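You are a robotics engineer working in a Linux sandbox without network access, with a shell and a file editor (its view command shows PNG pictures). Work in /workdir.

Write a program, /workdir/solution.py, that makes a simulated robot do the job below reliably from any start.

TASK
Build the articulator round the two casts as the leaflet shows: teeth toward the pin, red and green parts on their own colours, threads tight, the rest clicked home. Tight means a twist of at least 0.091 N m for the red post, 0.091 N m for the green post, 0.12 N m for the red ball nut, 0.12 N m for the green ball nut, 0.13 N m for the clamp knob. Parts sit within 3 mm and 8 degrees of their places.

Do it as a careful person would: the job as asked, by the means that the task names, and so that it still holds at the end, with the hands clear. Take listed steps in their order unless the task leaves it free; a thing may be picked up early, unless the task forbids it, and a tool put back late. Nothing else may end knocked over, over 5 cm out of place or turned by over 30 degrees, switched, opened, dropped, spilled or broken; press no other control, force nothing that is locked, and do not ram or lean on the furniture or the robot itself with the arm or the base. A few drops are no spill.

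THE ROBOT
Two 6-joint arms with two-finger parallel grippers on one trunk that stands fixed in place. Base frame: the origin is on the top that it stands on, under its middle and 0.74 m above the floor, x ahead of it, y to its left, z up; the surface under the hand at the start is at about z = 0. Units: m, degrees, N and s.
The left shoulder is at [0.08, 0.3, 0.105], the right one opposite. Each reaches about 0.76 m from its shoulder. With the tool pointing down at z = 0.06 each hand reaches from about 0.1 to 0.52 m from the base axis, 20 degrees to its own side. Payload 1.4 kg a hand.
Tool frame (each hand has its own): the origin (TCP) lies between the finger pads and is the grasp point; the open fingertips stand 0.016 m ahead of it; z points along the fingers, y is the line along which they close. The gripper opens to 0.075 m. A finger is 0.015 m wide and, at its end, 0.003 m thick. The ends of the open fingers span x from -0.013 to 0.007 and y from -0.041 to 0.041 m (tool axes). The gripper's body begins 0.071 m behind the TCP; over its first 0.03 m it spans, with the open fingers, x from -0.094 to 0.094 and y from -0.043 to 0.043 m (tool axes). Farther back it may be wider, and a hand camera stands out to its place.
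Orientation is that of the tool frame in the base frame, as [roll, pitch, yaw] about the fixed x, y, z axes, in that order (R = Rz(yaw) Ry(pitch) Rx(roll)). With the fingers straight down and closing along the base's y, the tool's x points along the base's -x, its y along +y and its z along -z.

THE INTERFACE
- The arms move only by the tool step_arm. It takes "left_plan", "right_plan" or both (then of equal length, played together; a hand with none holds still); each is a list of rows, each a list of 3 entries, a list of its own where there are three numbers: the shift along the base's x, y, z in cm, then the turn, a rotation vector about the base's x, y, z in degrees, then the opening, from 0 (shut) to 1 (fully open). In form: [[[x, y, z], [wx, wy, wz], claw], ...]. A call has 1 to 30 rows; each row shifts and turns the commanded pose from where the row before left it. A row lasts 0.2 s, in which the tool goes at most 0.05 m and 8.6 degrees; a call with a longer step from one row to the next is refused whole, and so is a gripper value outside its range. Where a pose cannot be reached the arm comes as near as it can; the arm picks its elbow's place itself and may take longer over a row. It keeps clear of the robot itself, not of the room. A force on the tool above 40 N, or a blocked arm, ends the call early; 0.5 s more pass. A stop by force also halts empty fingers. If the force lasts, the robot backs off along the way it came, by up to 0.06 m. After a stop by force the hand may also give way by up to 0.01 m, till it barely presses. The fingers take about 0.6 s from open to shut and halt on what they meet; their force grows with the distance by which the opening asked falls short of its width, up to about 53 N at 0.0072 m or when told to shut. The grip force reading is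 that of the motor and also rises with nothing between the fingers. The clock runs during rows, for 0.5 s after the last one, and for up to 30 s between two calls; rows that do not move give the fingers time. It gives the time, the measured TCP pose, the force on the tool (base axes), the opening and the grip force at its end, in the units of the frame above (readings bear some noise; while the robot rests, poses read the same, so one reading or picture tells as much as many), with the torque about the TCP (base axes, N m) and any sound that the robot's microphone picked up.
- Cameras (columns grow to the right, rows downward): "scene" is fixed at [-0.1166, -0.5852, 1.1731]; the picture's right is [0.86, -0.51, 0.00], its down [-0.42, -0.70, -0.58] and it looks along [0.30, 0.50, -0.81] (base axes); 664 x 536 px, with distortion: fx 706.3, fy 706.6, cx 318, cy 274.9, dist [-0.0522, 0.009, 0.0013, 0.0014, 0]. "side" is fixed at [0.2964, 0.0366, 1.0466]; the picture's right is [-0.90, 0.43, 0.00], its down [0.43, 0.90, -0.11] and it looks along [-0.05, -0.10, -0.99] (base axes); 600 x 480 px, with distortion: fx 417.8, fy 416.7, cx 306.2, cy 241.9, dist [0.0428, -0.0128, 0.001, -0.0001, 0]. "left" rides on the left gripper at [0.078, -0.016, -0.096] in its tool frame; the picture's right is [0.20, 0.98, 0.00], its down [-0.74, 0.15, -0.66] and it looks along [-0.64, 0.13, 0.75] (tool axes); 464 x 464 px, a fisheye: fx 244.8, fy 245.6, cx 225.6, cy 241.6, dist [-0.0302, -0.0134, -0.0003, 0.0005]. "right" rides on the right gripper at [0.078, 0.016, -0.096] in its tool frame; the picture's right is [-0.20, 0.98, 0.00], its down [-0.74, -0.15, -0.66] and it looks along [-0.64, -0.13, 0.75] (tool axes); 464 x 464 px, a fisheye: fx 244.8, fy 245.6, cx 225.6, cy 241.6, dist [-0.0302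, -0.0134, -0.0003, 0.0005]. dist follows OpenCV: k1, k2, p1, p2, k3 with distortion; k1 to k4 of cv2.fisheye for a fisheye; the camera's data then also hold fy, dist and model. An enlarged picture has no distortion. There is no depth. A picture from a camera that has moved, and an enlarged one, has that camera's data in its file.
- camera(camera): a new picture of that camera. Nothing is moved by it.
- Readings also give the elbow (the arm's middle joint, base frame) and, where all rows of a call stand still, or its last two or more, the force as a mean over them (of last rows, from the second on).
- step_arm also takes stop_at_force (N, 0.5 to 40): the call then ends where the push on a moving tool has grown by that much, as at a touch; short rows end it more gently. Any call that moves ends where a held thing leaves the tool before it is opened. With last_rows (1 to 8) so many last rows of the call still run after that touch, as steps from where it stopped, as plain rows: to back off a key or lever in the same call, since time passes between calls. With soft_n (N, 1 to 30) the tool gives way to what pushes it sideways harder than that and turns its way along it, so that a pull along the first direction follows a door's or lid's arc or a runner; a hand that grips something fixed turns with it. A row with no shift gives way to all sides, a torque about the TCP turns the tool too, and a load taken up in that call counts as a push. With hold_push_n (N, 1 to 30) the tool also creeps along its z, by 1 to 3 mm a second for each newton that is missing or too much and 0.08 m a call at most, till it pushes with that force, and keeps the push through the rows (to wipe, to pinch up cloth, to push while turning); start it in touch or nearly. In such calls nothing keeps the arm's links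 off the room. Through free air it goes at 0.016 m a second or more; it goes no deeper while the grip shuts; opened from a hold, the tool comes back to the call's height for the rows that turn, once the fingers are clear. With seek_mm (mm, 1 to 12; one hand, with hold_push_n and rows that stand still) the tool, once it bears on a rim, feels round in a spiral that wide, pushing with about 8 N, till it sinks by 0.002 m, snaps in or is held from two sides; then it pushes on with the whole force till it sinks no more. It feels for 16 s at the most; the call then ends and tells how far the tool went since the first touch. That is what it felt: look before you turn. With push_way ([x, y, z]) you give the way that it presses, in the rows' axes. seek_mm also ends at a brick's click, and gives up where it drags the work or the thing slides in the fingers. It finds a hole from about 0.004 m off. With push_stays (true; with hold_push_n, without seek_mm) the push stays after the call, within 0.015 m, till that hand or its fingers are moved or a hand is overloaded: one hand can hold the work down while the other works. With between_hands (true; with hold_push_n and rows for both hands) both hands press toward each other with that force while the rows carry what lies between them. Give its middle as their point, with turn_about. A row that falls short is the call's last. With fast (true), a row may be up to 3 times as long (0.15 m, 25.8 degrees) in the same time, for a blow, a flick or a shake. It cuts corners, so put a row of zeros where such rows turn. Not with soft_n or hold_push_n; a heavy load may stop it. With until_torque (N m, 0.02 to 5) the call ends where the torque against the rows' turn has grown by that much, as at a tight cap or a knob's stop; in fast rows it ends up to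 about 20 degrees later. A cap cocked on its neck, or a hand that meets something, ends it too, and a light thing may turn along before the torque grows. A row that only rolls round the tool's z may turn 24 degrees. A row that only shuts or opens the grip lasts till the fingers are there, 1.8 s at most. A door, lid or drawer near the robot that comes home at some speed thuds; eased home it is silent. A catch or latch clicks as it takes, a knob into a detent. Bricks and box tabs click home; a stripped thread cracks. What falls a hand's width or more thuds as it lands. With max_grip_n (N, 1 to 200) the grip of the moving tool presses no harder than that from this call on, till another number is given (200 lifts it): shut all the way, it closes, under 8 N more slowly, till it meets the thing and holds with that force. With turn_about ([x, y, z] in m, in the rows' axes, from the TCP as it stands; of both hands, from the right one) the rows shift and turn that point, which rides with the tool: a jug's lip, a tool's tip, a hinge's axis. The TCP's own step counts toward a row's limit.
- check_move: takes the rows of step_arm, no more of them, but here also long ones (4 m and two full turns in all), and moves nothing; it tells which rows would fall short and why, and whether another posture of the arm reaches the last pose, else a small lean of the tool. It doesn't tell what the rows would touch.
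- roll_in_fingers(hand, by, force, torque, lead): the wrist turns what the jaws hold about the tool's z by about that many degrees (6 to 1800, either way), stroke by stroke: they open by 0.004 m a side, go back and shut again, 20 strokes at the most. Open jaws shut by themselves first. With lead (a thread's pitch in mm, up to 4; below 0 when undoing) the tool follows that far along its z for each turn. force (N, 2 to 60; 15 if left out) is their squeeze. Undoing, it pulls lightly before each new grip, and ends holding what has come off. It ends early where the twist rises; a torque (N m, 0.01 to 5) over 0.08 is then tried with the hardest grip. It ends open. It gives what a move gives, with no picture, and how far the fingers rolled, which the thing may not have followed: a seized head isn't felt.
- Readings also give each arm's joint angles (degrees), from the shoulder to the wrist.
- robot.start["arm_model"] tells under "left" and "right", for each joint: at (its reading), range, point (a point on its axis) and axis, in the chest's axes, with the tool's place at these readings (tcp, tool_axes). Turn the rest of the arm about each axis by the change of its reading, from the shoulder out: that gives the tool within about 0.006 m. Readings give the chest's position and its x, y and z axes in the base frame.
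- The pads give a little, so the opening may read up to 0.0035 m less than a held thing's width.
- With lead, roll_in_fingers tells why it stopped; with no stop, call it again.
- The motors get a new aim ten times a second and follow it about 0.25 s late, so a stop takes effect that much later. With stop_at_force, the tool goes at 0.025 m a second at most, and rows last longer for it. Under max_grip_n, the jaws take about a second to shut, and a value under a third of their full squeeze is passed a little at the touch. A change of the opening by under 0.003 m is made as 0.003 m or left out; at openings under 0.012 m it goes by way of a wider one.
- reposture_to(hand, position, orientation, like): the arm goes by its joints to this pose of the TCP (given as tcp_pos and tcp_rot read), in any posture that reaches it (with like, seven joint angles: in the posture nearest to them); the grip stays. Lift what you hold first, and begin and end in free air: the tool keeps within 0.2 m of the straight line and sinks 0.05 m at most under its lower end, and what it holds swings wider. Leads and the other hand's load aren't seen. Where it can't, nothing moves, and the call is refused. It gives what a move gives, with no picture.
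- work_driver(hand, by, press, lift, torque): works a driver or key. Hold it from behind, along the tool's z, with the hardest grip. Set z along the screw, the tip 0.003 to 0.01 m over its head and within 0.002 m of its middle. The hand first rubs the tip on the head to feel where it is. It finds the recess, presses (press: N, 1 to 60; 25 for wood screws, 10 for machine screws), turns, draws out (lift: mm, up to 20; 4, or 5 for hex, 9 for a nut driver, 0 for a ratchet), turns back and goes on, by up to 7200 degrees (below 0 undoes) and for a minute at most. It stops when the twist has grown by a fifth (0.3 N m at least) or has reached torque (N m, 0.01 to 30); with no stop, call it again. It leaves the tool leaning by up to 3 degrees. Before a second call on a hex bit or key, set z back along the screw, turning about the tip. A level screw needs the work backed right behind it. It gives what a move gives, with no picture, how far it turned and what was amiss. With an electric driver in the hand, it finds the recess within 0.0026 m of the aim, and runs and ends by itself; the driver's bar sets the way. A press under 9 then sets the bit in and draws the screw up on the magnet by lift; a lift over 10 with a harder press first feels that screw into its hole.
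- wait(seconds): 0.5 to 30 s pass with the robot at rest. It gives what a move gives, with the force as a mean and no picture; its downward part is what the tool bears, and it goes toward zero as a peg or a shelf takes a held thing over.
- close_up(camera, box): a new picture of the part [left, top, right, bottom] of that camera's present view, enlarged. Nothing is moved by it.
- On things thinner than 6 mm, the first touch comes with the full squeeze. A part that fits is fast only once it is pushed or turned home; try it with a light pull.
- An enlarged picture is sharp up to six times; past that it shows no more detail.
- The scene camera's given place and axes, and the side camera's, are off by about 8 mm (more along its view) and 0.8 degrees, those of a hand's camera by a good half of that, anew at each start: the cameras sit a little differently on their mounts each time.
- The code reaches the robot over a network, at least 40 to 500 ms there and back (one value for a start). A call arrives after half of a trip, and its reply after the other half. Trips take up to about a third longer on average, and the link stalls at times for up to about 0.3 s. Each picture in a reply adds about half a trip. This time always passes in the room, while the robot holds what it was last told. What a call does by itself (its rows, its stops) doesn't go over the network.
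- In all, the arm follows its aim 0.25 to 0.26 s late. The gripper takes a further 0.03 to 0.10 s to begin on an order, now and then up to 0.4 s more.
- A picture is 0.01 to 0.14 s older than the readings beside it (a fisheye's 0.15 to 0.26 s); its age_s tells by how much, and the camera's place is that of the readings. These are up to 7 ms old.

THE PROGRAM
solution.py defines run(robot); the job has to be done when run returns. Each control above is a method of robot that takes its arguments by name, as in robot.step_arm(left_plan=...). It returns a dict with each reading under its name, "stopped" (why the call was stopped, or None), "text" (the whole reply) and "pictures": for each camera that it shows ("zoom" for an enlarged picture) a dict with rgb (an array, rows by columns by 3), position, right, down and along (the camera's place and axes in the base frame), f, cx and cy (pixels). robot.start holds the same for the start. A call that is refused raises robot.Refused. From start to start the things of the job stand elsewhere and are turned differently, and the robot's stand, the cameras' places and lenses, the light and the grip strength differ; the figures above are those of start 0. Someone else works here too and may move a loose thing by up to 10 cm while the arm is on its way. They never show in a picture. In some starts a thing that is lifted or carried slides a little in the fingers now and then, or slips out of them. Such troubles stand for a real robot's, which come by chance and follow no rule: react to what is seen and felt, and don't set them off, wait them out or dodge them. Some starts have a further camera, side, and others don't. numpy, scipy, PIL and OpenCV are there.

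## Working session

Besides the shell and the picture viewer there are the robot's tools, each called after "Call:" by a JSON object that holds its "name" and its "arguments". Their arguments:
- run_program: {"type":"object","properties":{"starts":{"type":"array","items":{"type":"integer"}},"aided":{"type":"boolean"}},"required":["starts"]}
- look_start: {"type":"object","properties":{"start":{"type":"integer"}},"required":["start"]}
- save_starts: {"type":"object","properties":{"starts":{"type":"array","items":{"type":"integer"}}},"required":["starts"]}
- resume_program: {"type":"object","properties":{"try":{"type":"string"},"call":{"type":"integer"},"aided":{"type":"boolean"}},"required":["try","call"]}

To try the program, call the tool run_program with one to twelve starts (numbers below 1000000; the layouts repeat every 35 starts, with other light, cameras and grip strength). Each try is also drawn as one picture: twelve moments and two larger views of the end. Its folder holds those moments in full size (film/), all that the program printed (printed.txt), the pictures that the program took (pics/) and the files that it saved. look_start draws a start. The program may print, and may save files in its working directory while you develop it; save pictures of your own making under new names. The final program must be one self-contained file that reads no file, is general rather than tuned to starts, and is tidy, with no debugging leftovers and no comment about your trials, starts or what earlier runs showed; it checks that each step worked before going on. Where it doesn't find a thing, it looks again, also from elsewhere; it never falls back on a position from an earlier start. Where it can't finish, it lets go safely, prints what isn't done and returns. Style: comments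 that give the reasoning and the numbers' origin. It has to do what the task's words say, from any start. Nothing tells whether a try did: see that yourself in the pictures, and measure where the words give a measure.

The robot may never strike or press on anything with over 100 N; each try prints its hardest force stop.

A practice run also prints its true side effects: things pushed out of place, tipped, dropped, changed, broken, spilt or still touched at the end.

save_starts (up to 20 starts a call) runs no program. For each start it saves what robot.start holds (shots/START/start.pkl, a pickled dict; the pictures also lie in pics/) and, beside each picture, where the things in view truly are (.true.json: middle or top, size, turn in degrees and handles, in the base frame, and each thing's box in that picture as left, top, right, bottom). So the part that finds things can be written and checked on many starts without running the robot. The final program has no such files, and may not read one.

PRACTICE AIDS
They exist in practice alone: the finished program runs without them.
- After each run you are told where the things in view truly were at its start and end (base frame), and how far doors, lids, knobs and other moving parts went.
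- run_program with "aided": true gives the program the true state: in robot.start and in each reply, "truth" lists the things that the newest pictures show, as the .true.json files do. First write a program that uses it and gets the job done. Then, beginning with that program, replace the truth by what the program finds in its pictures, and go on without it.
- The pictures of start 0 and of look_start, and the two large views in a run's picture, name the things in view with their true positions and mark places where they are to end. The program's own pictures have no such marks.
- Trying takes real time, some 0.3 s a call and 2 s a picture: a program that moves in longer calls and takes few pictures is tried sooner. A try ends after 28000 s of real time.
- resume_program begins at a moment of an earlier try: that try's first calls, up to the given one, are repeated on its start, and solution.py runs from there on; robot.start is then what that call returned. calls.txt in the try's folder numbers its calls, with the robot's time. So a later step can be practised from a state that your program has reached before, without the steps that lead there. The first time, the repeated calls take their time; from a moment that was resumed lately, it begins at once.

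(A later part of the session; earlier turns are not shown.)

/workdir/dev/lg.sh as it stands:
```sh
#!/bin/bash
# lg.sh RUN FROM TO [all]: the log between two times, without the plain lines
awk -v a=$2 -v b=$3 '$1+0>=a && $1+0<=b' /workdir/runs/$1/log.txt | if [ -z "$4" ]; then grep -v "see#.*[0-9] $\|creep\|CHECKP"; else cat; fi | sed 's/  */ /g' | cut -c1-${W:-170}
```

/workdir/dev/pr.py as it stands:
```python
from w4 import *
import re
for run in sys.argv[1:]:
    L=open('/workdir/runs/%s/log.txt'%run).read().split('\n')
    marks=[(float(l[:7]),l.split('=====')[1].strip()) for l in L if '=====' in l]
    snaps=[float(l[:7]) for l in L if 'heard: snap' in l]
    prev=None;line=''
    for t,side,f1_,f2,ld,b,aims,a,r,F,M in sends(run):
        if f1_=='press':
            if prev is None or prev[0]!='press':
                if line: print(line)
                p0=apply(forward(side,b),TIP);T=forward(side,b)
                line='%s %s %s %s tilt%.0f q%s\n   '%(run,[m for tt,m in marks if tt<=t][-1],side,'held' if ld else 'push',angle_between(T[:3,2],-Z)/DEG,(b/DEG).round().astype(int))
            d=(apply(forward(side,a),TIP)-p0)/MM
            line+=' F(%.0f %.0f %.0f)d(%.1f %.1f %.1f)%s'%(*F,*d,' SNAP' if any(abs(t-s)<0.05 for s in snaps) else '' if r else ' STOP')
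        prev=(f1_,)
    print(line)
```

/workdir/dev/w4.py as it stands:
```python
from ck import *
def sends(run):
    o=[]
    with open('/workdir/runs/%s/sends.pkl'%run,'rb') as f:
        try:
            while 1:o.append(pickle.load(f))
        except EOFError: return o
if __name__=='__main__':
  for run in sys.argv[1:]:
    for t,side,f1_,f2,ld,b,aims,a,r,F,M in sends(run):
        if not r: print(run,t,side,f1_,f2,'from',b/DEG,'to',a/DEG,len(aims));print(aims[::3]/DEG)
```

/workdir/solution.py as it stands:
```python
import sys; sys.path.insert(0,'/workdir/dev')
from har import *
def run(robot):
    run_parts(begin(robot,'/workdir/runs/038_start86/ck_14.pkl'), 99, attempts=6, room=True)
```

```bash
cd /workdir/dev; W=170 ./lg.sh 039_start86 2700 3100 all | grep -v "see#\|creep\|see_seat" | head -90; python3 pr.py 039_start86
```

```text
2726.4 travel = left p[466.1 70.7 50.7] F[-0.1 -0.4 -0.1] Mz0.01 w22.2
2726.4 pick support pin
2743.6 close_in = J2 0.27 rest [0.2 -0.2 0.0] tilt 0.4 p[467.3 65.0 19.9] F[-0.2 0.2 -1.1] Mz-0.01 w22.2
2747.5 set_grip = w10.3 F56
2749.3 mate support pin
2756.3 regain left moved [-0.1 -0.2 0.2 -0.3 0.0 -0.2] lead was [0.6 0.6 0.8 1.1 1.6 -0.5] now [0.1 0.2 -0.2 0.3 -0.0 0.2] 0.7s
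2756.3 travel = left p[314.1 155.4 171.3] F[0.0 -1.1 0.8] Mz0.01 w10.3
2756.3 see_articulator = left True yaw -91.5
2767.3 see_articulator = right True yaw -91.5
2767.3 witnesses = ['right', 'left'] eye [-147.1 -109.8 42.6] q[ 56 -6 158 -52 13 93]
2773.9 close_in = J2 1.33 rest [0.2 -0.2 0.5] tilt 0.2 p[315.1 155.2 154.5] F[0.4 0.7 -1.4] Mz-0.01 w10.3
2777.8 sink = p[317.1 154.7 142.6] F[-5.6 -1.4 3.8] Mz-0.01 w10.3
2783.6 check_seat = h 1.3
2792.4 push_home support pin True
2799.4 travel = left p[315.3 140.4 181.2] F[1.1 1.4 -0.2] Mz-0.01 w22.4
2799.4 see_articulator = left True yaw -91.7
2802.0 close_in = J2 0.98 rest [0.6 0.5 -0.0] tilt 0.3 p[312.8 142.2 145.7] F[6.6 -4.1 4.3] Mz0.07 w22.4
2805.3 set_grip = w10.8 F56
2808.9 >> heard: snap
2813.8 push_home = click True
2813.8 CHECKPOINT 15 call 2134 cpu 14
2813.8 ===== joint cap
2813.8 plan joint cap left final=True tilt 22>22 take[0.5 -0.4 3.0] q[-36 49 59 49 1 2]>[-22 -9 111 55 1 2] 0.8s
2819.5 regain left moved [0.0 -0.2 0.3 -0.2 -0.1 -0.1] lead was [-0.4 1.8 -1.4 -0.4 0.8 1.0] now [-0.0 0.2 -0.3 0.2 0.1 0.1] 0.8s
2819.5 travel = left p[483.5 -9.7 54.4] F[0.2 0.9 0.2] Mz0.01 w31.9
2819.5 pick joint cap
2827.7 close_in = J2 0.27 rest [-0.1 0.7 -0.1] tilt 0.5 p[480.7 -11.1 20.3] F[-4.0 1.5 -1.2] Mz0.04 w31.9
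2830.6 set_grip = w20.9 F56
2832.4 mate joint cap
2836.4 travel = left p[322.0 194.1 167.7] F[0.8 -0.4 -0.5] Mz0.02 w20.9
2836.4 see_articulator = left True yaw -91.5
2848.3 see_articulator = right True yaw -91.5
2848.3 witnesses = ['right', 'left'] eye [10.6 -231.9 -18.1] q[ 62 14 137 -63 25 -62]
2857.7 close_in = J2 0.87 rest [0.2 -0.4 0.1] tilt 1.9 p[322.3 194.9 143.0] F[-0.8 -0.1 -1.4] Mz0.00 w20.9
2860.9 sink = p[323.2 194.4 134.4] F[-3.3 1.4 4.0] Mz-0.04 w20.9
2866.8 TRUE joint cap rel [329.1 285.7 6.0] yaw 135 tilt 0 z [0.0 11.0] frame [260.0 141.0] -92.0
2866.8 TRUE joint cap rel [-50.1 55.3 120.0] yaw 0 tilt 0 z [115.0 126.0] frame [260.0 141.0] -92.0
2866.8 check_seat = h 1.8
2876.5 push_home joint cap False
2880.0 travel = left p[330.2 191.3 177.2] F[0.1 0.1 -0.3] Mz-0.01 w0.0
2880.0 see_articulator = left True yaw -91.6
2888.1 close_in = J2 0.87 rest [-0.3 0.3 0.0] tilt 0.6 p[330.3 191.4 146.6] F[-2.9 0.3 -2.3] Mz-0.02 w0.0
2890.3 sink = p[330.9 190.8 140.6] F[-2.0 1.6 2.1] Mz-0.04 w0.0
2895.1 >> heard: snap
2899.6 push_home = click True
2899.6 TRUE joint cap rel [329.1 285.7 6.0] yaw 135 tilt 0 z [0.0 11.0] frame [260.0 141.0] -92.0
2899.6 TRUE joint cap rel [-50.2 56.3 119.0] yaw 0 tilt 0 z [114.0 125.0] frame [260.0 141.0] -92.0
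2899.6 CHECKPOINT 16 call 2212 cpu 26
2899.6 ===== joint cap
2899.6 plan joint cap right final=False tilt 23>0 take[0.0 -0.0 2.9] q[14 43 69 50 14 37]>[ 63 14 114 52 0 93] 1.4s
2912.9 travel = right p[533.3 -194.4 46.4] F[0.3 0.3 -0.1] Mz0.00 w31.7
2912.9 admit right joint cap 0.82 at [547.4 -198.3 1.4]
2912.9 plan joint cap NONE 0.0s
2912.9 give_way [546.2 -197.8 -3.5]
2912.9 plan joint cap NONE 0.0s
2912.9 give_way [546.2 -197.8 -3.5]
2912.9 plan joint cap NONE 0.0s
2912.9 give_way [546.2 -197.8 -3.5]
2912.9 plan joint cap NONE 0.0s
2912.9 SETBACK joint cap, attempt 1: no hand can take the joint cap
2912.9 clear_hands 
2920.9 find joint cap
2926.4 travel = right p[420.0 -221.7 270.2] F[0.3 -0.5 -1.0] Mz-0.02 w31.7
2926.4 admit right joint cap 0.50 at [536.9 -195.5 11.0]
2926.4 admit right joint cap 0.55 at [537.4 -195.9 10.8]
2926.4 admit right joint cap 0.62 at [542.6 -195.0 5.4]
2926.4 plan joint cap right final=True tilt 22>22 take[0.4 0.5 3.0] q[ 10 44 68 51 -15 -40]>[57 35 58 65 3 8] 0.9s
2931.5 travel = right p[537.3 -199.2 52.3] F[0.1 -0.6 -0.1] Mz0.04 w31.7
2931.5 pick joint cap
2937.5 close_in = J2 0.31 rest [-0.3 -0.6 -0.1] tilt 0.4 p[541.5 -198.1 20.9] F[-1.9 -0.3 -0.6] Mz-0.01 w31.7
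2942.4 set_grip = w20.9 F56
2944.2 mate joint cap
2949.0 travel = right p[322.6 88.8 157.8] F[1.1 2.8 2.5] Mz0.06 w20.9
2949.0 see_articulator = right True yaw -91.2
2958.8 see_articulator = left True yaw -91.9
2958.8 witnesses = ['left', 'right'] eye [85.8 109.5 120.2] q[ 3 26 100 71 59 -69]
2962.5 close_in = J2 0.45 rest [-0.2 -0.1 -0.1] tilt 0.3 p[319.9 86.9 141.1] F[7.5 10.4 3.9] Mz-0.09 w20.9
2965.4 sink = p[320.6 86.7 131.9] F[-3.4 -5.7 2.0] Mz0.01 w20.9
2971.2 TRUE joint cap rel [49.9 55.8 120.0] yaw 132 tilt 0 z [115.0 126.0] frame [260.0 141.0] -92.0
2971.2 TRUE joint cap rel [-50.2 56.3 119.0] yaw 0 tilt 0 z [114.0 125.0] frame [260.0 141.0] -92.0
2971.2 check_seat = h 2.1
2977.6 push_home joint cap False
2994.0 travel = left p[323.0 92.5 176.3] F[0.2 0.6 0.9] Mz0.01 w0.0
2994.0 see_articulator = left True yaw -92.0
2996.5 close_in = J2 0.61 rest [0.3 0.6 0.2] tilt 0.1 p[326.0 93.7 146.0] F[-1.8 -0.8 3.8] Mz0.08 w0.0
2998.6 sink = p[325.7 92.5 141.4] F[-2.3 2.7 2.8] Mz0.00 w0.0
3002.2 >> heard: snap
3006.7 push_home = click True
3006.7 TRUE joint cap rel [49.9 55.8 119.0] yaw 132 tilt 0 z [114.0 125.0] frame [260.0 141.0] -92.0
3006.7 TRUE joint cap rel [-50.2 56.3 119.0] yaw 0 tilt 0 z [114.0 125.0] frame [260.0 141.0] -92.0
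039_start86 support pin left push tilt5 q[-30  10  89  76   0 -15]
    F(-1 -0 5)d(0.6 0.1 -0.6) F(-2 0 12)d(0.3 0.3 -1.5) F(-3 1 18)d(1.0 0.5 -2.7) SNAP
039_start86 joint cap left push tilt4 q[-21   9  90  76   1  -5]
    F(-3 0 6)d(0.1 0.0 -0.5) F(-3 2 10)d(0.5 0.0 -1.1) F(-2 1 16)d(0.6 -0.1 -1.7) F(-3 1 22)d(0.7 -0.3 -3.2) SNAP
039_start86 joint cap left push tilt4 q[-47  11  90  80  -4 103]
    F(-2 2 6)d(-0.6 -0.3 -0.5) F(-2 2 11)d(-1.0 -0.0 -1.6) F(-1 1 17)d(-1.9 -0.6 -3.0) SNAP
```

```bash
cd /workdir; ls; ls src; wc -l src/*; cat dev/build.py; df -h /workdir | tail -1; ls runs | tail -20
```

```text
dev
pics
runs
shots
solution.py
src
start0
tmp
00_head.py
10_geom.py
20_kin.py
22_hand.py
30_shape.py
32_parts.py
36_belief.py
38_kit.py
40_view.py
44_camera.py
50_arm.py
60_find.py
62_room.py
64_bench.py
66_plan.py
70_hands.py
74_fit.py
80_job.py
    22 src/00_head.py
    71 src/10_geom.py
    91 src/20_kin.py
    75 src/22_hand.py
   165 src/30_shape.py
   157 src/32_parts.py
   172 src/36_belief.py
   120 src/38_kit.py
   313 src/40_view.py
    59 src/44_camera.py
   233 src/50_arm.py
   144 src/60_find.py
   122 src/62_room.py
   242 src/64_bench.py
   332 src/66_plan.py
   176 src/70_hands.py
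   294 src/74_fit.py
   228 src/80_job.py
  3016 total
import glob,sys
txt=''.join(open(f).read() for f in sorted(glob.glob('/workdir/src/*.py')))
open('/workdir/dev/core.py','w').write(txt.rstrip('\n')+'\n')
if len(sys.argv)>1 and sys.argv[1]=='final': open('/workdir/solution.py','w').write(txt.rstrip('\n')+'\n')
/dev/vda        252G   17G   65G  21% /
036_start67
037_start42
037_start51
037_start54
037_start58
037_start59
037_start60
037_start61
037_start62
037_start65
037_start67
038_start100
038_start36
038_start40
038_start43
038_start55
038_start63
038_start69
038_start86
039_start86
```

```bash
cd /workdir; cat src/00_head* src/10_geom* src/20_kin* src/22_hand*
```

```text
"""Builds the dental articulator of the leaflet with two soft arms."""
import contextlib
import itertools
import math
import re
from collections import namedtuple

import cv2
import numpy as np
from scipy import ndimage
from scipy.spatial import ConvexHull
from scipy.spatial.distance import cdist
from scipy.spatial.transform import Rotation

MM = 0.001
DEG = math.pi / 180
X, Y, Z = np.eye(3)


class Setback(Exception):
    """A step did not work out, and is to be tried again from a new look."""


# ======================================================================================
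# Poses. A pose is a 4 x 4 matrix; lengths are metres and angles radians.
# ======================================================================================

def unit(v):
    v = np.asarray(v, float)
    return v / np.maximum(np.linalg.norm(v, axis=-1, keepdims=True), 1e-12)


def rot(vector):
    """Rotation matrix of a rotation vector, or a stack of them."""
    vector = np.array(vector, float)
    if vector.ndim == 1:
        return cv2.Rodrigues(vector)[0]
    return Rotation.from_rotvec(vector.reshape(-1, 3)).as_matrix().reshape(vector.shape + (3,))


def rotvec(matrix):
    return Rotation.from_matrix(matrix[:3, :3]).as_rotvec()


def pose(place=(0, 0, 0), rotation=np.eye(3)):
    T = np.zeros(np.broadcast_shapes(np.shape(place)[:-1], np.shape(rotation)[:-2]) + (4, 4))
    T[..., :3, :3], T[..., :3, 3], T[..., 3, 3] = rotation, place, 1
    return T


def inv(T):
    return pose(-T[:3, :3].T @ T[:3, 3], T[:3, :3].T)


def apply(T, points):
    """The points as placed by T; a stack of poses gives a stack of point lists."""
    return np.asarray(points, float) @ np.swapaxes(T[..., :3, :3], -1, -2) + (
        T[:3, 3] if T.ndim == 2 else T[..., None, :3, 3])


def shifted(T, shift):
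    return pose(T[..., :3, 3] + shift, T[..., :3, :3])


def nudged(T, step):
    """T shifted by step[:3] and turned about its own origin by step[3:], both in outer axes."""
    return pose(T[:3, 3] + step[:3], rot(step[3:]) @ T[:3, :3])


def difference(A, B):
    """The step that nudges B onto A."""
    return np.r_[A[:3, 3] - B[:3, 3], rotvec(A[:3, :3] @ B[:3, :3].T)]


def angle_between(a, b):
    return math.atan2(np.linalg.norm(np.cross(a, b)), np.dot(a, b))


def swing(a, b):
    """The smallest rotation that takes direction a to direction b."""
    axis = np.cross(a, b)
    if np.linalg.norm(axis) < 1e-9:
        axis = np.cross(a, X if abs(a[0]) < 0.9 else Y)
    return rot(unit(axis) * angle_between(a, b))


def yaw_of(T):
    return math.atan2(T[1, 0], T[0, 0])


def wrapped(angle):
    return (angle + math.pi) % (2 * math.pi) - math.pi


# ======================================================================================
# Arm geometry, worked out from the joint axes in robot.start["arm_model"]. The left arm is the
# mirror image of the right one, so its joints 1, 5 and 6 are counted the other way round here.
# ======================================================================================

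SIDES = ("left", "right")
ARM_BASE = {"left": np.array([0.06, 0.3, 0.105]), "right": np.array([0.06, -0.3, 0.105])}
SHOULDER_OUT, UPPER_ARM, FOREARM, WRIST = 0.02, 0.264, 0.25224, 0.074
FOREARM_KINK = 13.76 * DEG
STRETCHED = FOREARM_KINK + 20 * DEG                     # of joint 3: 16 mm short of a straight arm
TCP_FROM_WRIST = np.array([0.044, 0.0, 0.1663])        # the fingers stand beside the roll axis
JOINT_LOW = np.array([-148, -88, 2, -88, -88, -118]) * DEG
JOINT_HIGH = np.array([148, 118, 175, 88, 88, 118]) * DEG
TOOL_DOWN = np.diag([-1.0, 1.0, -1.0])


def link_frames(side, q):
    """Poses of the upper arm, forearm, wrist link, wrist centre and tool, also for a stack of q."""
    q1, q2, q3, q4, q5, q6 = np.moveaxis(q, -1, 0)[..., None]
    turn = rot(Z * q1)
    place = ARM_BASE[side] + SHOULDER_OUT * turn[..., 0]
    frames = []
    for lean, length in ((q2, UPPER_ARM), (q2 + q3 - FOREARM_KINK, FOREARM), (q2 + q3 + q4, WRIST)):
        axes = turn @ rot(Y * lean)
        frames.append(pose(place, axes))
        place = place + axes[..., 2] * length
    axes = axes @ rot(X * q5)
    frames.append(pose(place, axes))
    axes = axes @ rot(Z * q6)
    return frames + [pose(place + axes @ TCP_FROM_WRIST, axes)]


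def forward(side, q):
    return link_frames(side, q)[-1]


def jacobian(side, q):
    """Shift and turn of the TCP for a turn of each joint."""
    upper, fore, wrist, centre, tool = link_frames(side, q)
    points = np.array([ARM_BASE[side]] + [T[:3, 3] for T in (upper, fore, wrist, centre, centre)])
    axes = np.array([Z, upper[:3, 1], upper[:3, 1], upper[:3, 1], centre[:3, 0], centre[:3, 2]])
    return np.vstack([np.cross(axes, tool[:3, 3] - points).T, axes.T])


def inverse(side, T):
    """Joint angles (elbow up) for one tool pose or a stack of them; a straight arm for those beyond it."""
    R = T[..., :3, :3]
    w = T[..., :3, 3] - R @ TCP_FROM_WRIST - ARM_BASE[side]
    q1 = np.arctan2(w[..., 1], w[..., 0])
    c, s = np.cos(q1)[..., None], np.sin(q1)[..., None]
    out, across = c * R[..., 0, :] + s * R[..., 1, :], c * R[..., 1, :] - s * R[..., 0, :]
    lean = np.arctan2(out[..., 2], R[..., 2, 2]) % (2 * math.pi)
    r = np.hypot(w[..., 0], w[..., 1]) - SHOULDER_OUT - WRIST * np.sin(lean)
    h = w[..., 2] - WRIST * np.cos(lean)
    bend = np.arccos(np.clip((r * r + h * h - UPPER_ARM ** 2 - FOREARM ** 2) / (2 * UPPER_ARM * FOREARM), -1, 1))
    q2 = np.arctan2(r, h) - np.arctan2(FOREARM * np.sin(bend), UPPER_ARM + FOREARM * np.cos(bend))
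    q3 = bend + FOREARM_KINK
    return np.stack([q1, q2, q3, lean - q2 - q3, -np.arcsin(np.clip(across[..., 2], -1, 1)),
                     np.arctan2(across[..., 0], across[..., 1])], -1)


def wrist_room(q):
    """Within 0.04 m of the axis of joint 1, a small step of the wrist swings the whole arm round."""
    leans = np.cumsum(q[..., 1:4], -1) - (0, FOREARM_KINK, 0)
    return SHOULDER_OUT + np.sin(leans) @ (UPPER_ARM, FOREARM, WRIST) - 0.04


def joint_room(q):
    """How far the tightest joint is from its end; negative for a pose out of reach."""
    return np.min([np.minimum(q - JOINT_LOW, JOINT_HIGH - q).min(-1), 4 * wrist_room(q), q[..., 2] - STRETCHED], 0)


def inverse_leaning(side, T):
    """As inverse(), but the tool leans outward where the wrist cannot bend or the arm stretch so far."""
    for _ in range(5):
        q = inverse(side, T)
        excess = np.maximum(np.maximum(q[..., 3:4] - 82 * DEG, 0.4 * (STRETCHED + 2 * DEG - q[..., 2:3])), 0)
        axis = np.cross(unit((T[..., :3, 3] - ARM_BASE[side]) * (1, 1, 0)), Z)
        T = pose(T[..., :3, 3], rot(axis * 0.7 * excess) @ T[..., :3, :3])
    return inverse(side, T)


def weight_torques(q):
    """What the arm's weight asks of joints 2 to 4 (N m). The masses (1.4, 1.0 and 1.45 kg) are guesses
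    from the links' sizes; only their ratios matter."""
    upper, fore, hand = np.sin([q[1], q[1] + q[2] - FOREARM_KINK, q[1] + q[2] + q[3]])
    fourth = 1.45 * 0.09 * hand
    third = fourth + (0.13 + 1.45 * FOREARM) * fore
    return 9.81 * np.array([third + (1.4 * 0.13 + 2.45 * UPPER_ARM) * upper, third, fourth])



# The robot's bulk, as spheres (x, y, z, radius), measured in the fixed cameras' pictures. The big ones
# have a few millimetres to spare, since a degree of error moves them more than it does the fingertips.

# Sections of a finger in mm: tool z, its inner and outer face from the gripping plane, and its heel in x.
FINGER_SECTIONS = np.array([(16, 0, 2.75, -4.5), (2.5, 0, 5.15, -16.8), (-11.3, 0.85, 7.65, -29.3),
                            (-39, 2.5, 19.2, -54.6), (-53, 3.4, 25, -95)])
FINGER_FRONT = 6.5
TIP = np.array([0.001, 0.0, 0.016])                     # the middle between the fingertips, in tool axes


def blade_spheres():
    spheres = []
    for z in (14.6, 12, 8.5, 4, -2, -9, -17, -26, -36, -47):
        inner, outer, heel = (np.interp(-z, -FINGER_SECTIONS[:, 0], FINGER_SECTIONS[:, k]) for k in (1, 2, 3))
        radius = (outer - inner) / 2
        spheres += [(x, inner + radius, z, radius) for x in np.linspace(heel + radius, FINGER_FRONT - radius, 4)]
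    return np.array(spheres + [(x, 14, -60, 14) for x in (-83, -63, -43, -23, -3)]) * MM


BLADE_SPHERES = blade_spheres()
PALM_SPHERES = np.array([(x, y, -78, 16) for x in (-83, -63, -43, -23, -3) for y in (-34, -11, 11, 34)]
                        + [(-44, 0, z, 34) for z in (-105, -130, -166)]) * MM


def placed(T, spheres):
    centres = apply(T, spheres[..., :3])
    return np.concatenate([centres, np.broadcast_to(spheres[..., 3:], centres.shape[:-1] + (1,))], -1)


def batches(items, size):
    return np.array_split(items, len(items) // size + 1)


def gap_between(spheres, others):
    """The least gap from each of a stack of sphere lists to one other list."""
    flat = spheres.reshape(-1, 4)
    gaps = [(cdist(some[:, :3], others[:, :3]) - others[:, 3]).min(1) - some[:, 3] for some in batches(flat, 2000)]
    return np.concatenate(gaps).reshape(spheres.shape[:-1]).min(-1)


def finger_spheres(opening):
    """Both blades in tool axes, for one opening or a stack of them."""
    blade = BLADE_SPHERES + np.multiply.outer(opening, (0, 0.5, 0, 0))[..., None, :]
    return np.concatenate([blade, blade * (1, -1, 1, 1)], -2)


def hand_spheres(side):
    """The palm and the camera in tool axes."""
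    way = 1 if side == "right" else -1
    camera = np.array([(85, 16 * way, -105, 23)] + [(x, x / 6 * way, x * 0.3 - 131, 11) for x in (0, 20, 40, 60)]) * MM
    return np.vstack([PALM_SPHERES, camera])


LINK_SPHERES = [np.linspace((0, 0, 0, 0.047), (0, 0, UPPER_ARM, 0.047), 7),
                np.linspace((-0.058, 0, 0.014, 0.045), (0, 0, FOREARM, 0.04), 7),
                np.array([(0, 0, 0.037, 0.04), (-0.03, 0, WRIST, 0.042), (-0.058, 0, WRIST, 0.042)])]


def link_spheres(side, q):
    """Upper arm, forearm and wrist link, with the motor that stands out from it, in base axes."""
    return np.concatenate([placed(T, spheres) for T, spheres in zip(link_frames(side, q), LINK_SPHERES)], -2)


# The mast between the arms, and the arms' feet with their plates.
STAND_SPHERES = np.array([(-0.33 * z, 0, z, 0.05 if z < 0.1 else 0.03) for z in np.arange(0.02, 0.9, 0.03)]
                         + [(0.06, y, z, 0.05) for y in (-0.3, 0.3) for z in (0.02, 0.06, 0.1)])
PLATE_SPHERES = np.array([(x, y + d, 0, 0.022) for x in (0.035, 0.06, 0.085) for y in (-0.3, 0.3)
                          for d in np.linspace(-0.085, 0.085, 7)])
# The robot treats them as thicker: this shape was fitted, to about 6 mm, to the poses that check_move refuses.
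KEEP_OUT = np.array([(-0.33 * z, 0, z, 0.041) for z in np.arange(0.05, 0.7, 0.03)]
                    + [(-0.004, 0, z, 0.054) for z in (0.01, 0.04)]
                    + [(0.06, y + d, 0.025, 0.05) for y in (-0.3, 0.3) for d in np.linspace(-0.071, 0.071, 7)]
                    + [(0.06, y, z, 0.047) for y in (-0.3, 0.3) for z in (0.05, 0.07)])
```

```bash
cd /workdir; cat src/30_shape* src/32_parts*
```

```text
# ======================================================================================
# Shapes: edges to look for in pictures, and convex pieces that hide things and collide.
# ======================================================================================

# Colour classes. NONE stands for whatever lies behind a part, ANY for a surface of no fixed look.
NONE, ANY, BLUE, RED, GREEN, ORANGE, YELLOW, WOOD, BLACK, WHITE, STEEL = range(11)
# Hue, its half width (degrees) and the least saturation of the painted classes, from close-ups.
PAINTS = {BLUE: (213, 24, 0.17), RED: (358, 16, 0.30), GREEN: (138, 32, 0.25),
          ORANGE: (19, 11, 0.33), YELLOW: (46, 12, 0.28), WOOD: (30, 14, 0.17)}
EDGE_STEP = 1.0                                         # mm between two samples of an edge


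def mirrored(half):
    """A whole outline, anticlockwise, from its right half listed front to back."""
    return list(half) + [(-x, y) for x, y in reversed(half)]


def octagon(half_x, half_y, cut):
    return mirrored([(half_x - cut, -half_y), (half_x, cut - half_y), (half_x, half_y - cut),
                     (half_x - cut, half_y)])


def circle(radius, count):
    angles = np.arange(count) * 2 * math.pi / count
    return radius * np.c_[np.cos(angles), np.sin(angles)]


def at_height(outline, z):
    return np.c_[np.asarray(outline, float), np.full(len(outline), z)]


class Shape:
    """Built in millimetres by the methods below, then turned to metres by finish()."""

    def __init__(self):
        self.points, self.tangents = [], []
        self.cones, self.balls = [], []                 # their outlines depend on the viewpoint
        self.corners, self.colours = [], []             # one entry for each convex piece

    def piece(self, corners, colour):
        self.corners.append(np.asarray(corners, float))
        self.colours.append(colour)

    def edge(self, a, b):
        length = np.linalg.norm(b - a)
        count = max(1, round(length / EDGE_STEP))
        self.points.append(a + np.outer((np.arange(count) + 0.5) / count, b - a))
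        self.tangents.append(np.tile((b - a) / length, (count, 1)))

    def loop(self, corners):
        for a, b in zip(corners, np.roll(corners, -1, 0)):
            self.edge(a, b)

    def ring(self, radius, z, at=(0, 0)):
        around = circle(1, max(12, round(2 * math.pi * radius / EDGE_STEP)))
        self.points.append(at_height(around * radius + at, z))
        self.tangents.append(at_height(around[:, ::-1] * (-1, 1), 0))

    def slab(self, outline, low, high, colour, convex=None, top=None):
        """An upright prism. convex lists corner numbers that cut a hollow outline into convex
        pieces; top is the outline of the upper face where the walls lean."""
        under, over = at_height(outline, low), at_height(outline if top is None else top, high)
        self.loop(under)
        self.loop(over)
        for a, b in zip(under, over):
            self.edge(a, b)
        for numbers in convex or [list(range(len(outline)))]:
            self.piece(np.r_[under[numbers], over[numbers]], colour)

    def lathe(self, profile, colour, at=(0, 0)):
        """A convex solid of revolution through the (radius, z) points of profile."""
        for radius, z in profile:
            self.ring(radius, z, at)
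        self.cones += [(*at, *a, *b) for a, b in zip(profile, profile[1:])]
        sides = 20 if max(radius for radius, _ in profile) > 5 else 10
        self.piece(np.vstack([at_height(circle(radius, sides) + at, z) for radius, z in profile]), colour)

    def peg(self, radius, low, high, at=(0, 0), colour=STEEL, chamfer=1.0):
        self.lathe([(radius, low), (radius, high - chamfer), (radius - chamfer, high)], colour, at)

    def ball(self, radius, z, colour):
        self.balls.append((0, 0, z, radius))
        self.piece(np.vstack([at_height(circle(radius * math.cos(a), 12), z + radius * math.sin(a))
                              for a in np.radians([-75, -45, -15, 15, 45, 75])]), colour)

    def spot(self, radius, z, at=(0, 0), colour=ANY):
        """A painted disc or the mouth of a hole in a level face."""
        self.ring(radius, z, at)
        self.piece(np.vstack([at_height(circle(radius, 12) + at, z + d) for d in (-0.05, 0.05)]), colour)

    def include(self, other, shift):
        """Adds a finished shape, shifted by so many metres."""
        x, y, z = shift
        self.points.append((other.points + shift) / MM)
        self.tangents.append(other.tangents)
        self.cones += list((other.cones + (x, y, 0, z, 0, z)) / MM)
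        self.balls += list((other.balls + (x, y, z, 0)) / MM)
        for corners, colour in zip(other.corners, other.colours):
            self.piece((corners + shift) / MM, colour)

    def finish(self):
        self.points = np.vstack(self.points) * MM
        self.tangents = np.vstack(self.tangents)
        self.cones = np.reshape(self.cones, (-1, 6)) * MM
        self.balls = np.reshape(self.balls, (-1, 4)) * MM
        self.corners = [corners * MM for corners in self.corners]
        self.colours = np.array(self.colours)
        planes = []
        for corners in self.corners:
            faces = ConvexHull(corners).equations
            planes.append(faces[np.unique(faces.round(5) + 0.0, axis=0, return_index=True)[1]])
        self.planes = np.vstack(planes).astype(np.float32)
        self.first_plane = np.cumsum([0] + [len(p) for p in planes[:-1]])
        everything = np.vstack(self.corners)
        self.hull = everything[ConvexHull(everything).vertices]
        self.low, self.high = everything.min(0), everything.max(0)
        self.middle = (self.low + self.high) / 2
        self.radius = np.linalg.norm(self.hull - self.middle, axis=1).max()
        edges = self.outline(X)[0]
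        edges = edges[np.unique((edges / (8 * MM)).round(), axis=0, return_index=True)[1]]
        self.spheres = np.c_[edges, np.full(len(edges), 2 * MM)]   # stand for it while it is carried
        return self

    def middle_of(self, colour):
        corners = np.vstack([corners for corners, own in zip(self.corners, self.colours) if own == colour])
        return (corners.min(0) + corners.max(0)) / 2

    def outline(self, eye):
        """Points and directions of all edges, with the limbs of round pieces as seen from eye."""
        points, tangents = [self.points], [self.tangents]
        for x, y, r0, z0, r1, z1 in self.cones:
            slope = (r1 - r0) / (z1 - z0)
            cosine = (r0 + slope * (eye[2] - z0)) / max(math.hypot(eye[0] - x, eye[1] - y), 1e-9)
            count = round(abs(z1 - z0) / (EDGE_STEP * MM))
            if abs(cosine) < 1 and count > 1:
                for sign in (-1, 1):
                    angle = math.atan2(eye[1] - y, eye[0] - x) + sign * math.acos(cosine)
                    c, s = math.cos(angle), math.sin(angle)
                    a, b = np.array([[x + r0 * c, y + r0 * s, z0], [x + r1 * c, y + r1 * s, z1]])
                    points.append(a + np.outer((np.arange(count) + 0.5) / count, b - a))
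                    tangents.append(np.tile(unit(b - a), (count, 1)))
        for *centre, radius in self.balls:
            sight = eye - centre
            sine = radius / np.linalg.norm(sight)
            axes, around = swing(Z, unit(sight)), circle(1, 36)
            points.append(centre + radius * at_height(around * math.sqrt(1 - sine ** 2), sine) @ axes.T)
            tangents.append(at_height(around[:, ::-1] * (-1, 1), 0) @ axes.T)
        return np.vstack(points), np.vstack(tangents)

    def cast(self, eye, rays):
        """For each ray eye + t * ray, the t at which it first meets the shape (or inf), and the piece."""
        closing = self.planes[:, :3] @ rays.T.astype(np.float32)
        closing[closing == 0] = 1e-12
        t = -(self.planes[:, :3] @ eye + self.planes[:, 3]).astype(np.float32)[:, None] / closing
        enter = np.maximum.reduceat(np.where(closing < 0, t, -np.inf), self.first_plane)
        leave = np.minimum.reduceat(np.where(closing > 0, t, np.inf), self.first_plane)
        enter[(enter >= leave) | (enter < 0)] = np.inf
        return enter.min(0), enter.argmin(0)

    def distance(self, points):
        """Signed distance of points from the shape; it errs on the near side beyond corners."""
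        heights = self.planes[:, :3] @ points.T.astype(np.float32) + self.planes[:, 3:]
        return np.maximum.reduceat(heights, self.first_plane).min(0)


# The parts, measured in enlarged pictures by fitting these very shapes to their edges. Each has z up as
# it sits in the articulator, its origin in its lowest face, x toward green and y toward the hinge.

T_SHAPE = [[0, 1, 2, 7, 8, 9], [2, 3, 4, 5, 6, 7]]      # the two convex pieces of a frame's outline
CAST_OUTLINE = mirrored([(10, -27), (23.3, -17.3), (29.7, -3.3), (29.7, 21), (23.2, 27)])


def lower_frame():
    s = Shape()
    s.slab(mirrored([(16, -80), (36, -30), (36, 28), (64, 40), (64, 70)]), 3.4, 15.5, BLUE, convex=T_SHAPE)
    for x, colour in ((-1, RED), (1, GREEN)):
        s.spot(11.5, 15.5, (50 * x, 56), colour)
        s.peg(3, 15.5, 27, (50 * x, 56))
        s.peg(2.5, 15.5, 23, (21 * x, 0))
    s.peg(4, 15.5, 21.7, (0, -64), chamfer=1.5)
    return s.finish()


def post(colour):
    s = Shape()
    s.lathe([(8, 0), (8, 61.4), (7.4, 62)], colour)
    s.peg(3, 62, 79)
    s.spot(3.3, 0)
    return s.finish()


def cross_bar():
    s = Shape()
    s.slab(octagon(62, 9.9, 4.9), 0, 7.8, STEEL)
    for x in (-50, 50):
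        s.spot(3.5, 7.8, (x, 0))
    return s.finish()


def ball_nut(colour):
    s = Shape()
    s.lathe([(8.8, 0), (8.8, 11), (7.9, 12)], colour)
    s.ball(6, 18.4, STEEL)
    s.spot(3.1, 0)
    return s.finish()


def black_plate():
    s = Shape()
    s.slab(octagon(29, 25, 8), 0, 8, BLACK)
    s.slab(octagon(10, 14, 2.8), 8, 13, BLACK, top=octagon(8.8, 12.8, 2.8))
    for x in (-21, 21):
        s.spot(3.1, 8, (x, 0))
    return s.finish()


def pin_table():
    s = Shape()
    s.lathe([(14, 2.1), (14, 9.5), (13.4, 10)], WHITE)
    s.piece(np.vstack([at_height(circle(11, 12), z) for z in (0, 2.1)]), ANY)
    s.spot(4.5, 0)
    return s.finish()


def horseshoe(s, colour, foot, shoulder, crown):
    """Gum and teeth. Only the foot of the gum is a crisp edge."""
    gum = ([(0, -25.3), (14, -21.5), (23.4, -10.6), (28.2, 5), (28.2, 22.5)],
           [(0, -5.5), (3, -5.5), (6, -5.5), (13, 7), (17, 24.5)])
    teeth = ([(0, -20), (11, -17), (19, -8), (24, 4), (25, 16)], [(0, -16), (8, -13), (14, -6), (18, 5), (19, 17)])
    for side in (-1, 1):
        for k in range(4):
            s.piece(np.vstack([at_height(np.multiply(line[k:k + 2], (side, 1)), z)
                               for lines, z in ((gum, foot), (gum, shoulder), (teeth, crown)) for line in lines]), colour)
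    return at_height(mirrored(gum[0] + gum[1][::-1])[:-1], foot)


def lower_cast():
    s = Shape()
    s.slab(CAST_OUTLINE, 0.4, 12, WHITE)
    s.loop(np.delete(horseshoe(s, YELLOW, 12, 19, 32.5), 9, 0))
    return s.finish()


def upper_cast():
    s = Shape()
    s.slab(np.multiply(CAST_OUTLINE, 0.985), 21.9, 36.7, WHITE)
    s.slab(octagon(9.8, 14.2, 2.5), 36.7, 42, WHITE, top=octagon(8.8, 13.1, 2.5))
    horseshoe(s, BLUE, 21.9, 13, 0)
    return s.finish()


def orange_plate():
    s = Shape()
    s.slab(octagon(29, 25, 7.9), 0, 7.7, ORANGE)
    s.peg(3, 7.7, 29.8)
    s.peg(2.5, 7.7, 15, (0, -17))
    return s.finish()


def upper_frame():
    s = Shape()
    s.slab(mirrored([(11, -75), (20, -26), (20, 28), (64, 42), (64, 70)]), 0, 12.9, BLUE, convex=T_SHAPE)
    for x in (-50, 50):
        s.peg(4, 12.9, 18.8, (x, 56), chamfer=1.5)
    s.peg(2.5, 12.9, 19.8, (0, 46))
    for radius, y in ((3.5, 0), (3, -17), (4.4, -64)):
        s.spot(radius, 12.9, (0, y))
    return s.finish()


def guide_pin():
    s = Shape()
    s.lathe([(1, 0), (3, 4), (3, 89.6)], STEEL)
    s.lathe([(6.9, 89.6), (6.9, 102.8)], YELLOW)
    return s.finish()


def clamp_knob():
    s = Shape()
    s.lathe([(8.2, 0), (8.2, 4)], BLACK)
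    s.lathe([(12.8, 4), (12.8, 13), (11.5, 14.5)], BLACK)
    s.spot(3.1, 0)
    return s.finish()


def support_pin():
    s = Shape()
    s.lathe([(6, 0), (6, 32)], STEEL)
    s.lathe([(6.5, 32), (6.5, 37.2), (3.9, 40.2)], BLACK)
    s.spot(3.3, 0)
    return s.finish()


def joint_cap():
    s = Shape()
    s.lathe([(11, 0), (11, 8.2), (8.5, 10.8)], YELLOW)
    s.spot(4.6, 0)
    return s.finish()


def rack():
    """The loose board that the posts and the guide pin stand in; the red post is at its origin."""
    s = Shape()
    s.slab(np.add(octagon(101.8, 44, 4), (84.3, -24.4)), 0, 10, WOOD)
    s.slab(np.add(octagon(11, 11, 3), (168, 0)), 10, 40.5, WOOD)
    s.lathe([(2.2, 10), (2.2, 18)], WOOD, (126, 0))
    return s.finish()


def finger(way):
    """In tool axes, with its gripping face at y = 0 and its back toward way times y."""
    s = Shape()
    sections = [np.array([[FINGER_FRONT, inner, z], [FINGER_FRONT, outer, z], [heel, outer, z], [heel, inner, z]])
                * (1, way, 1) for z, inner, outer, heel in FINGER_SECTIONS]
    s.loop(sections[0])
    for a, b in zip(sections, sections[1:]):
        s.piece(np.r_[a, b], BLACK)
        for k in (0, 1) if b is sections[-1] else (0, 1, 3):
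            s.edge(a[k], b[k])
    return s.finish()
```

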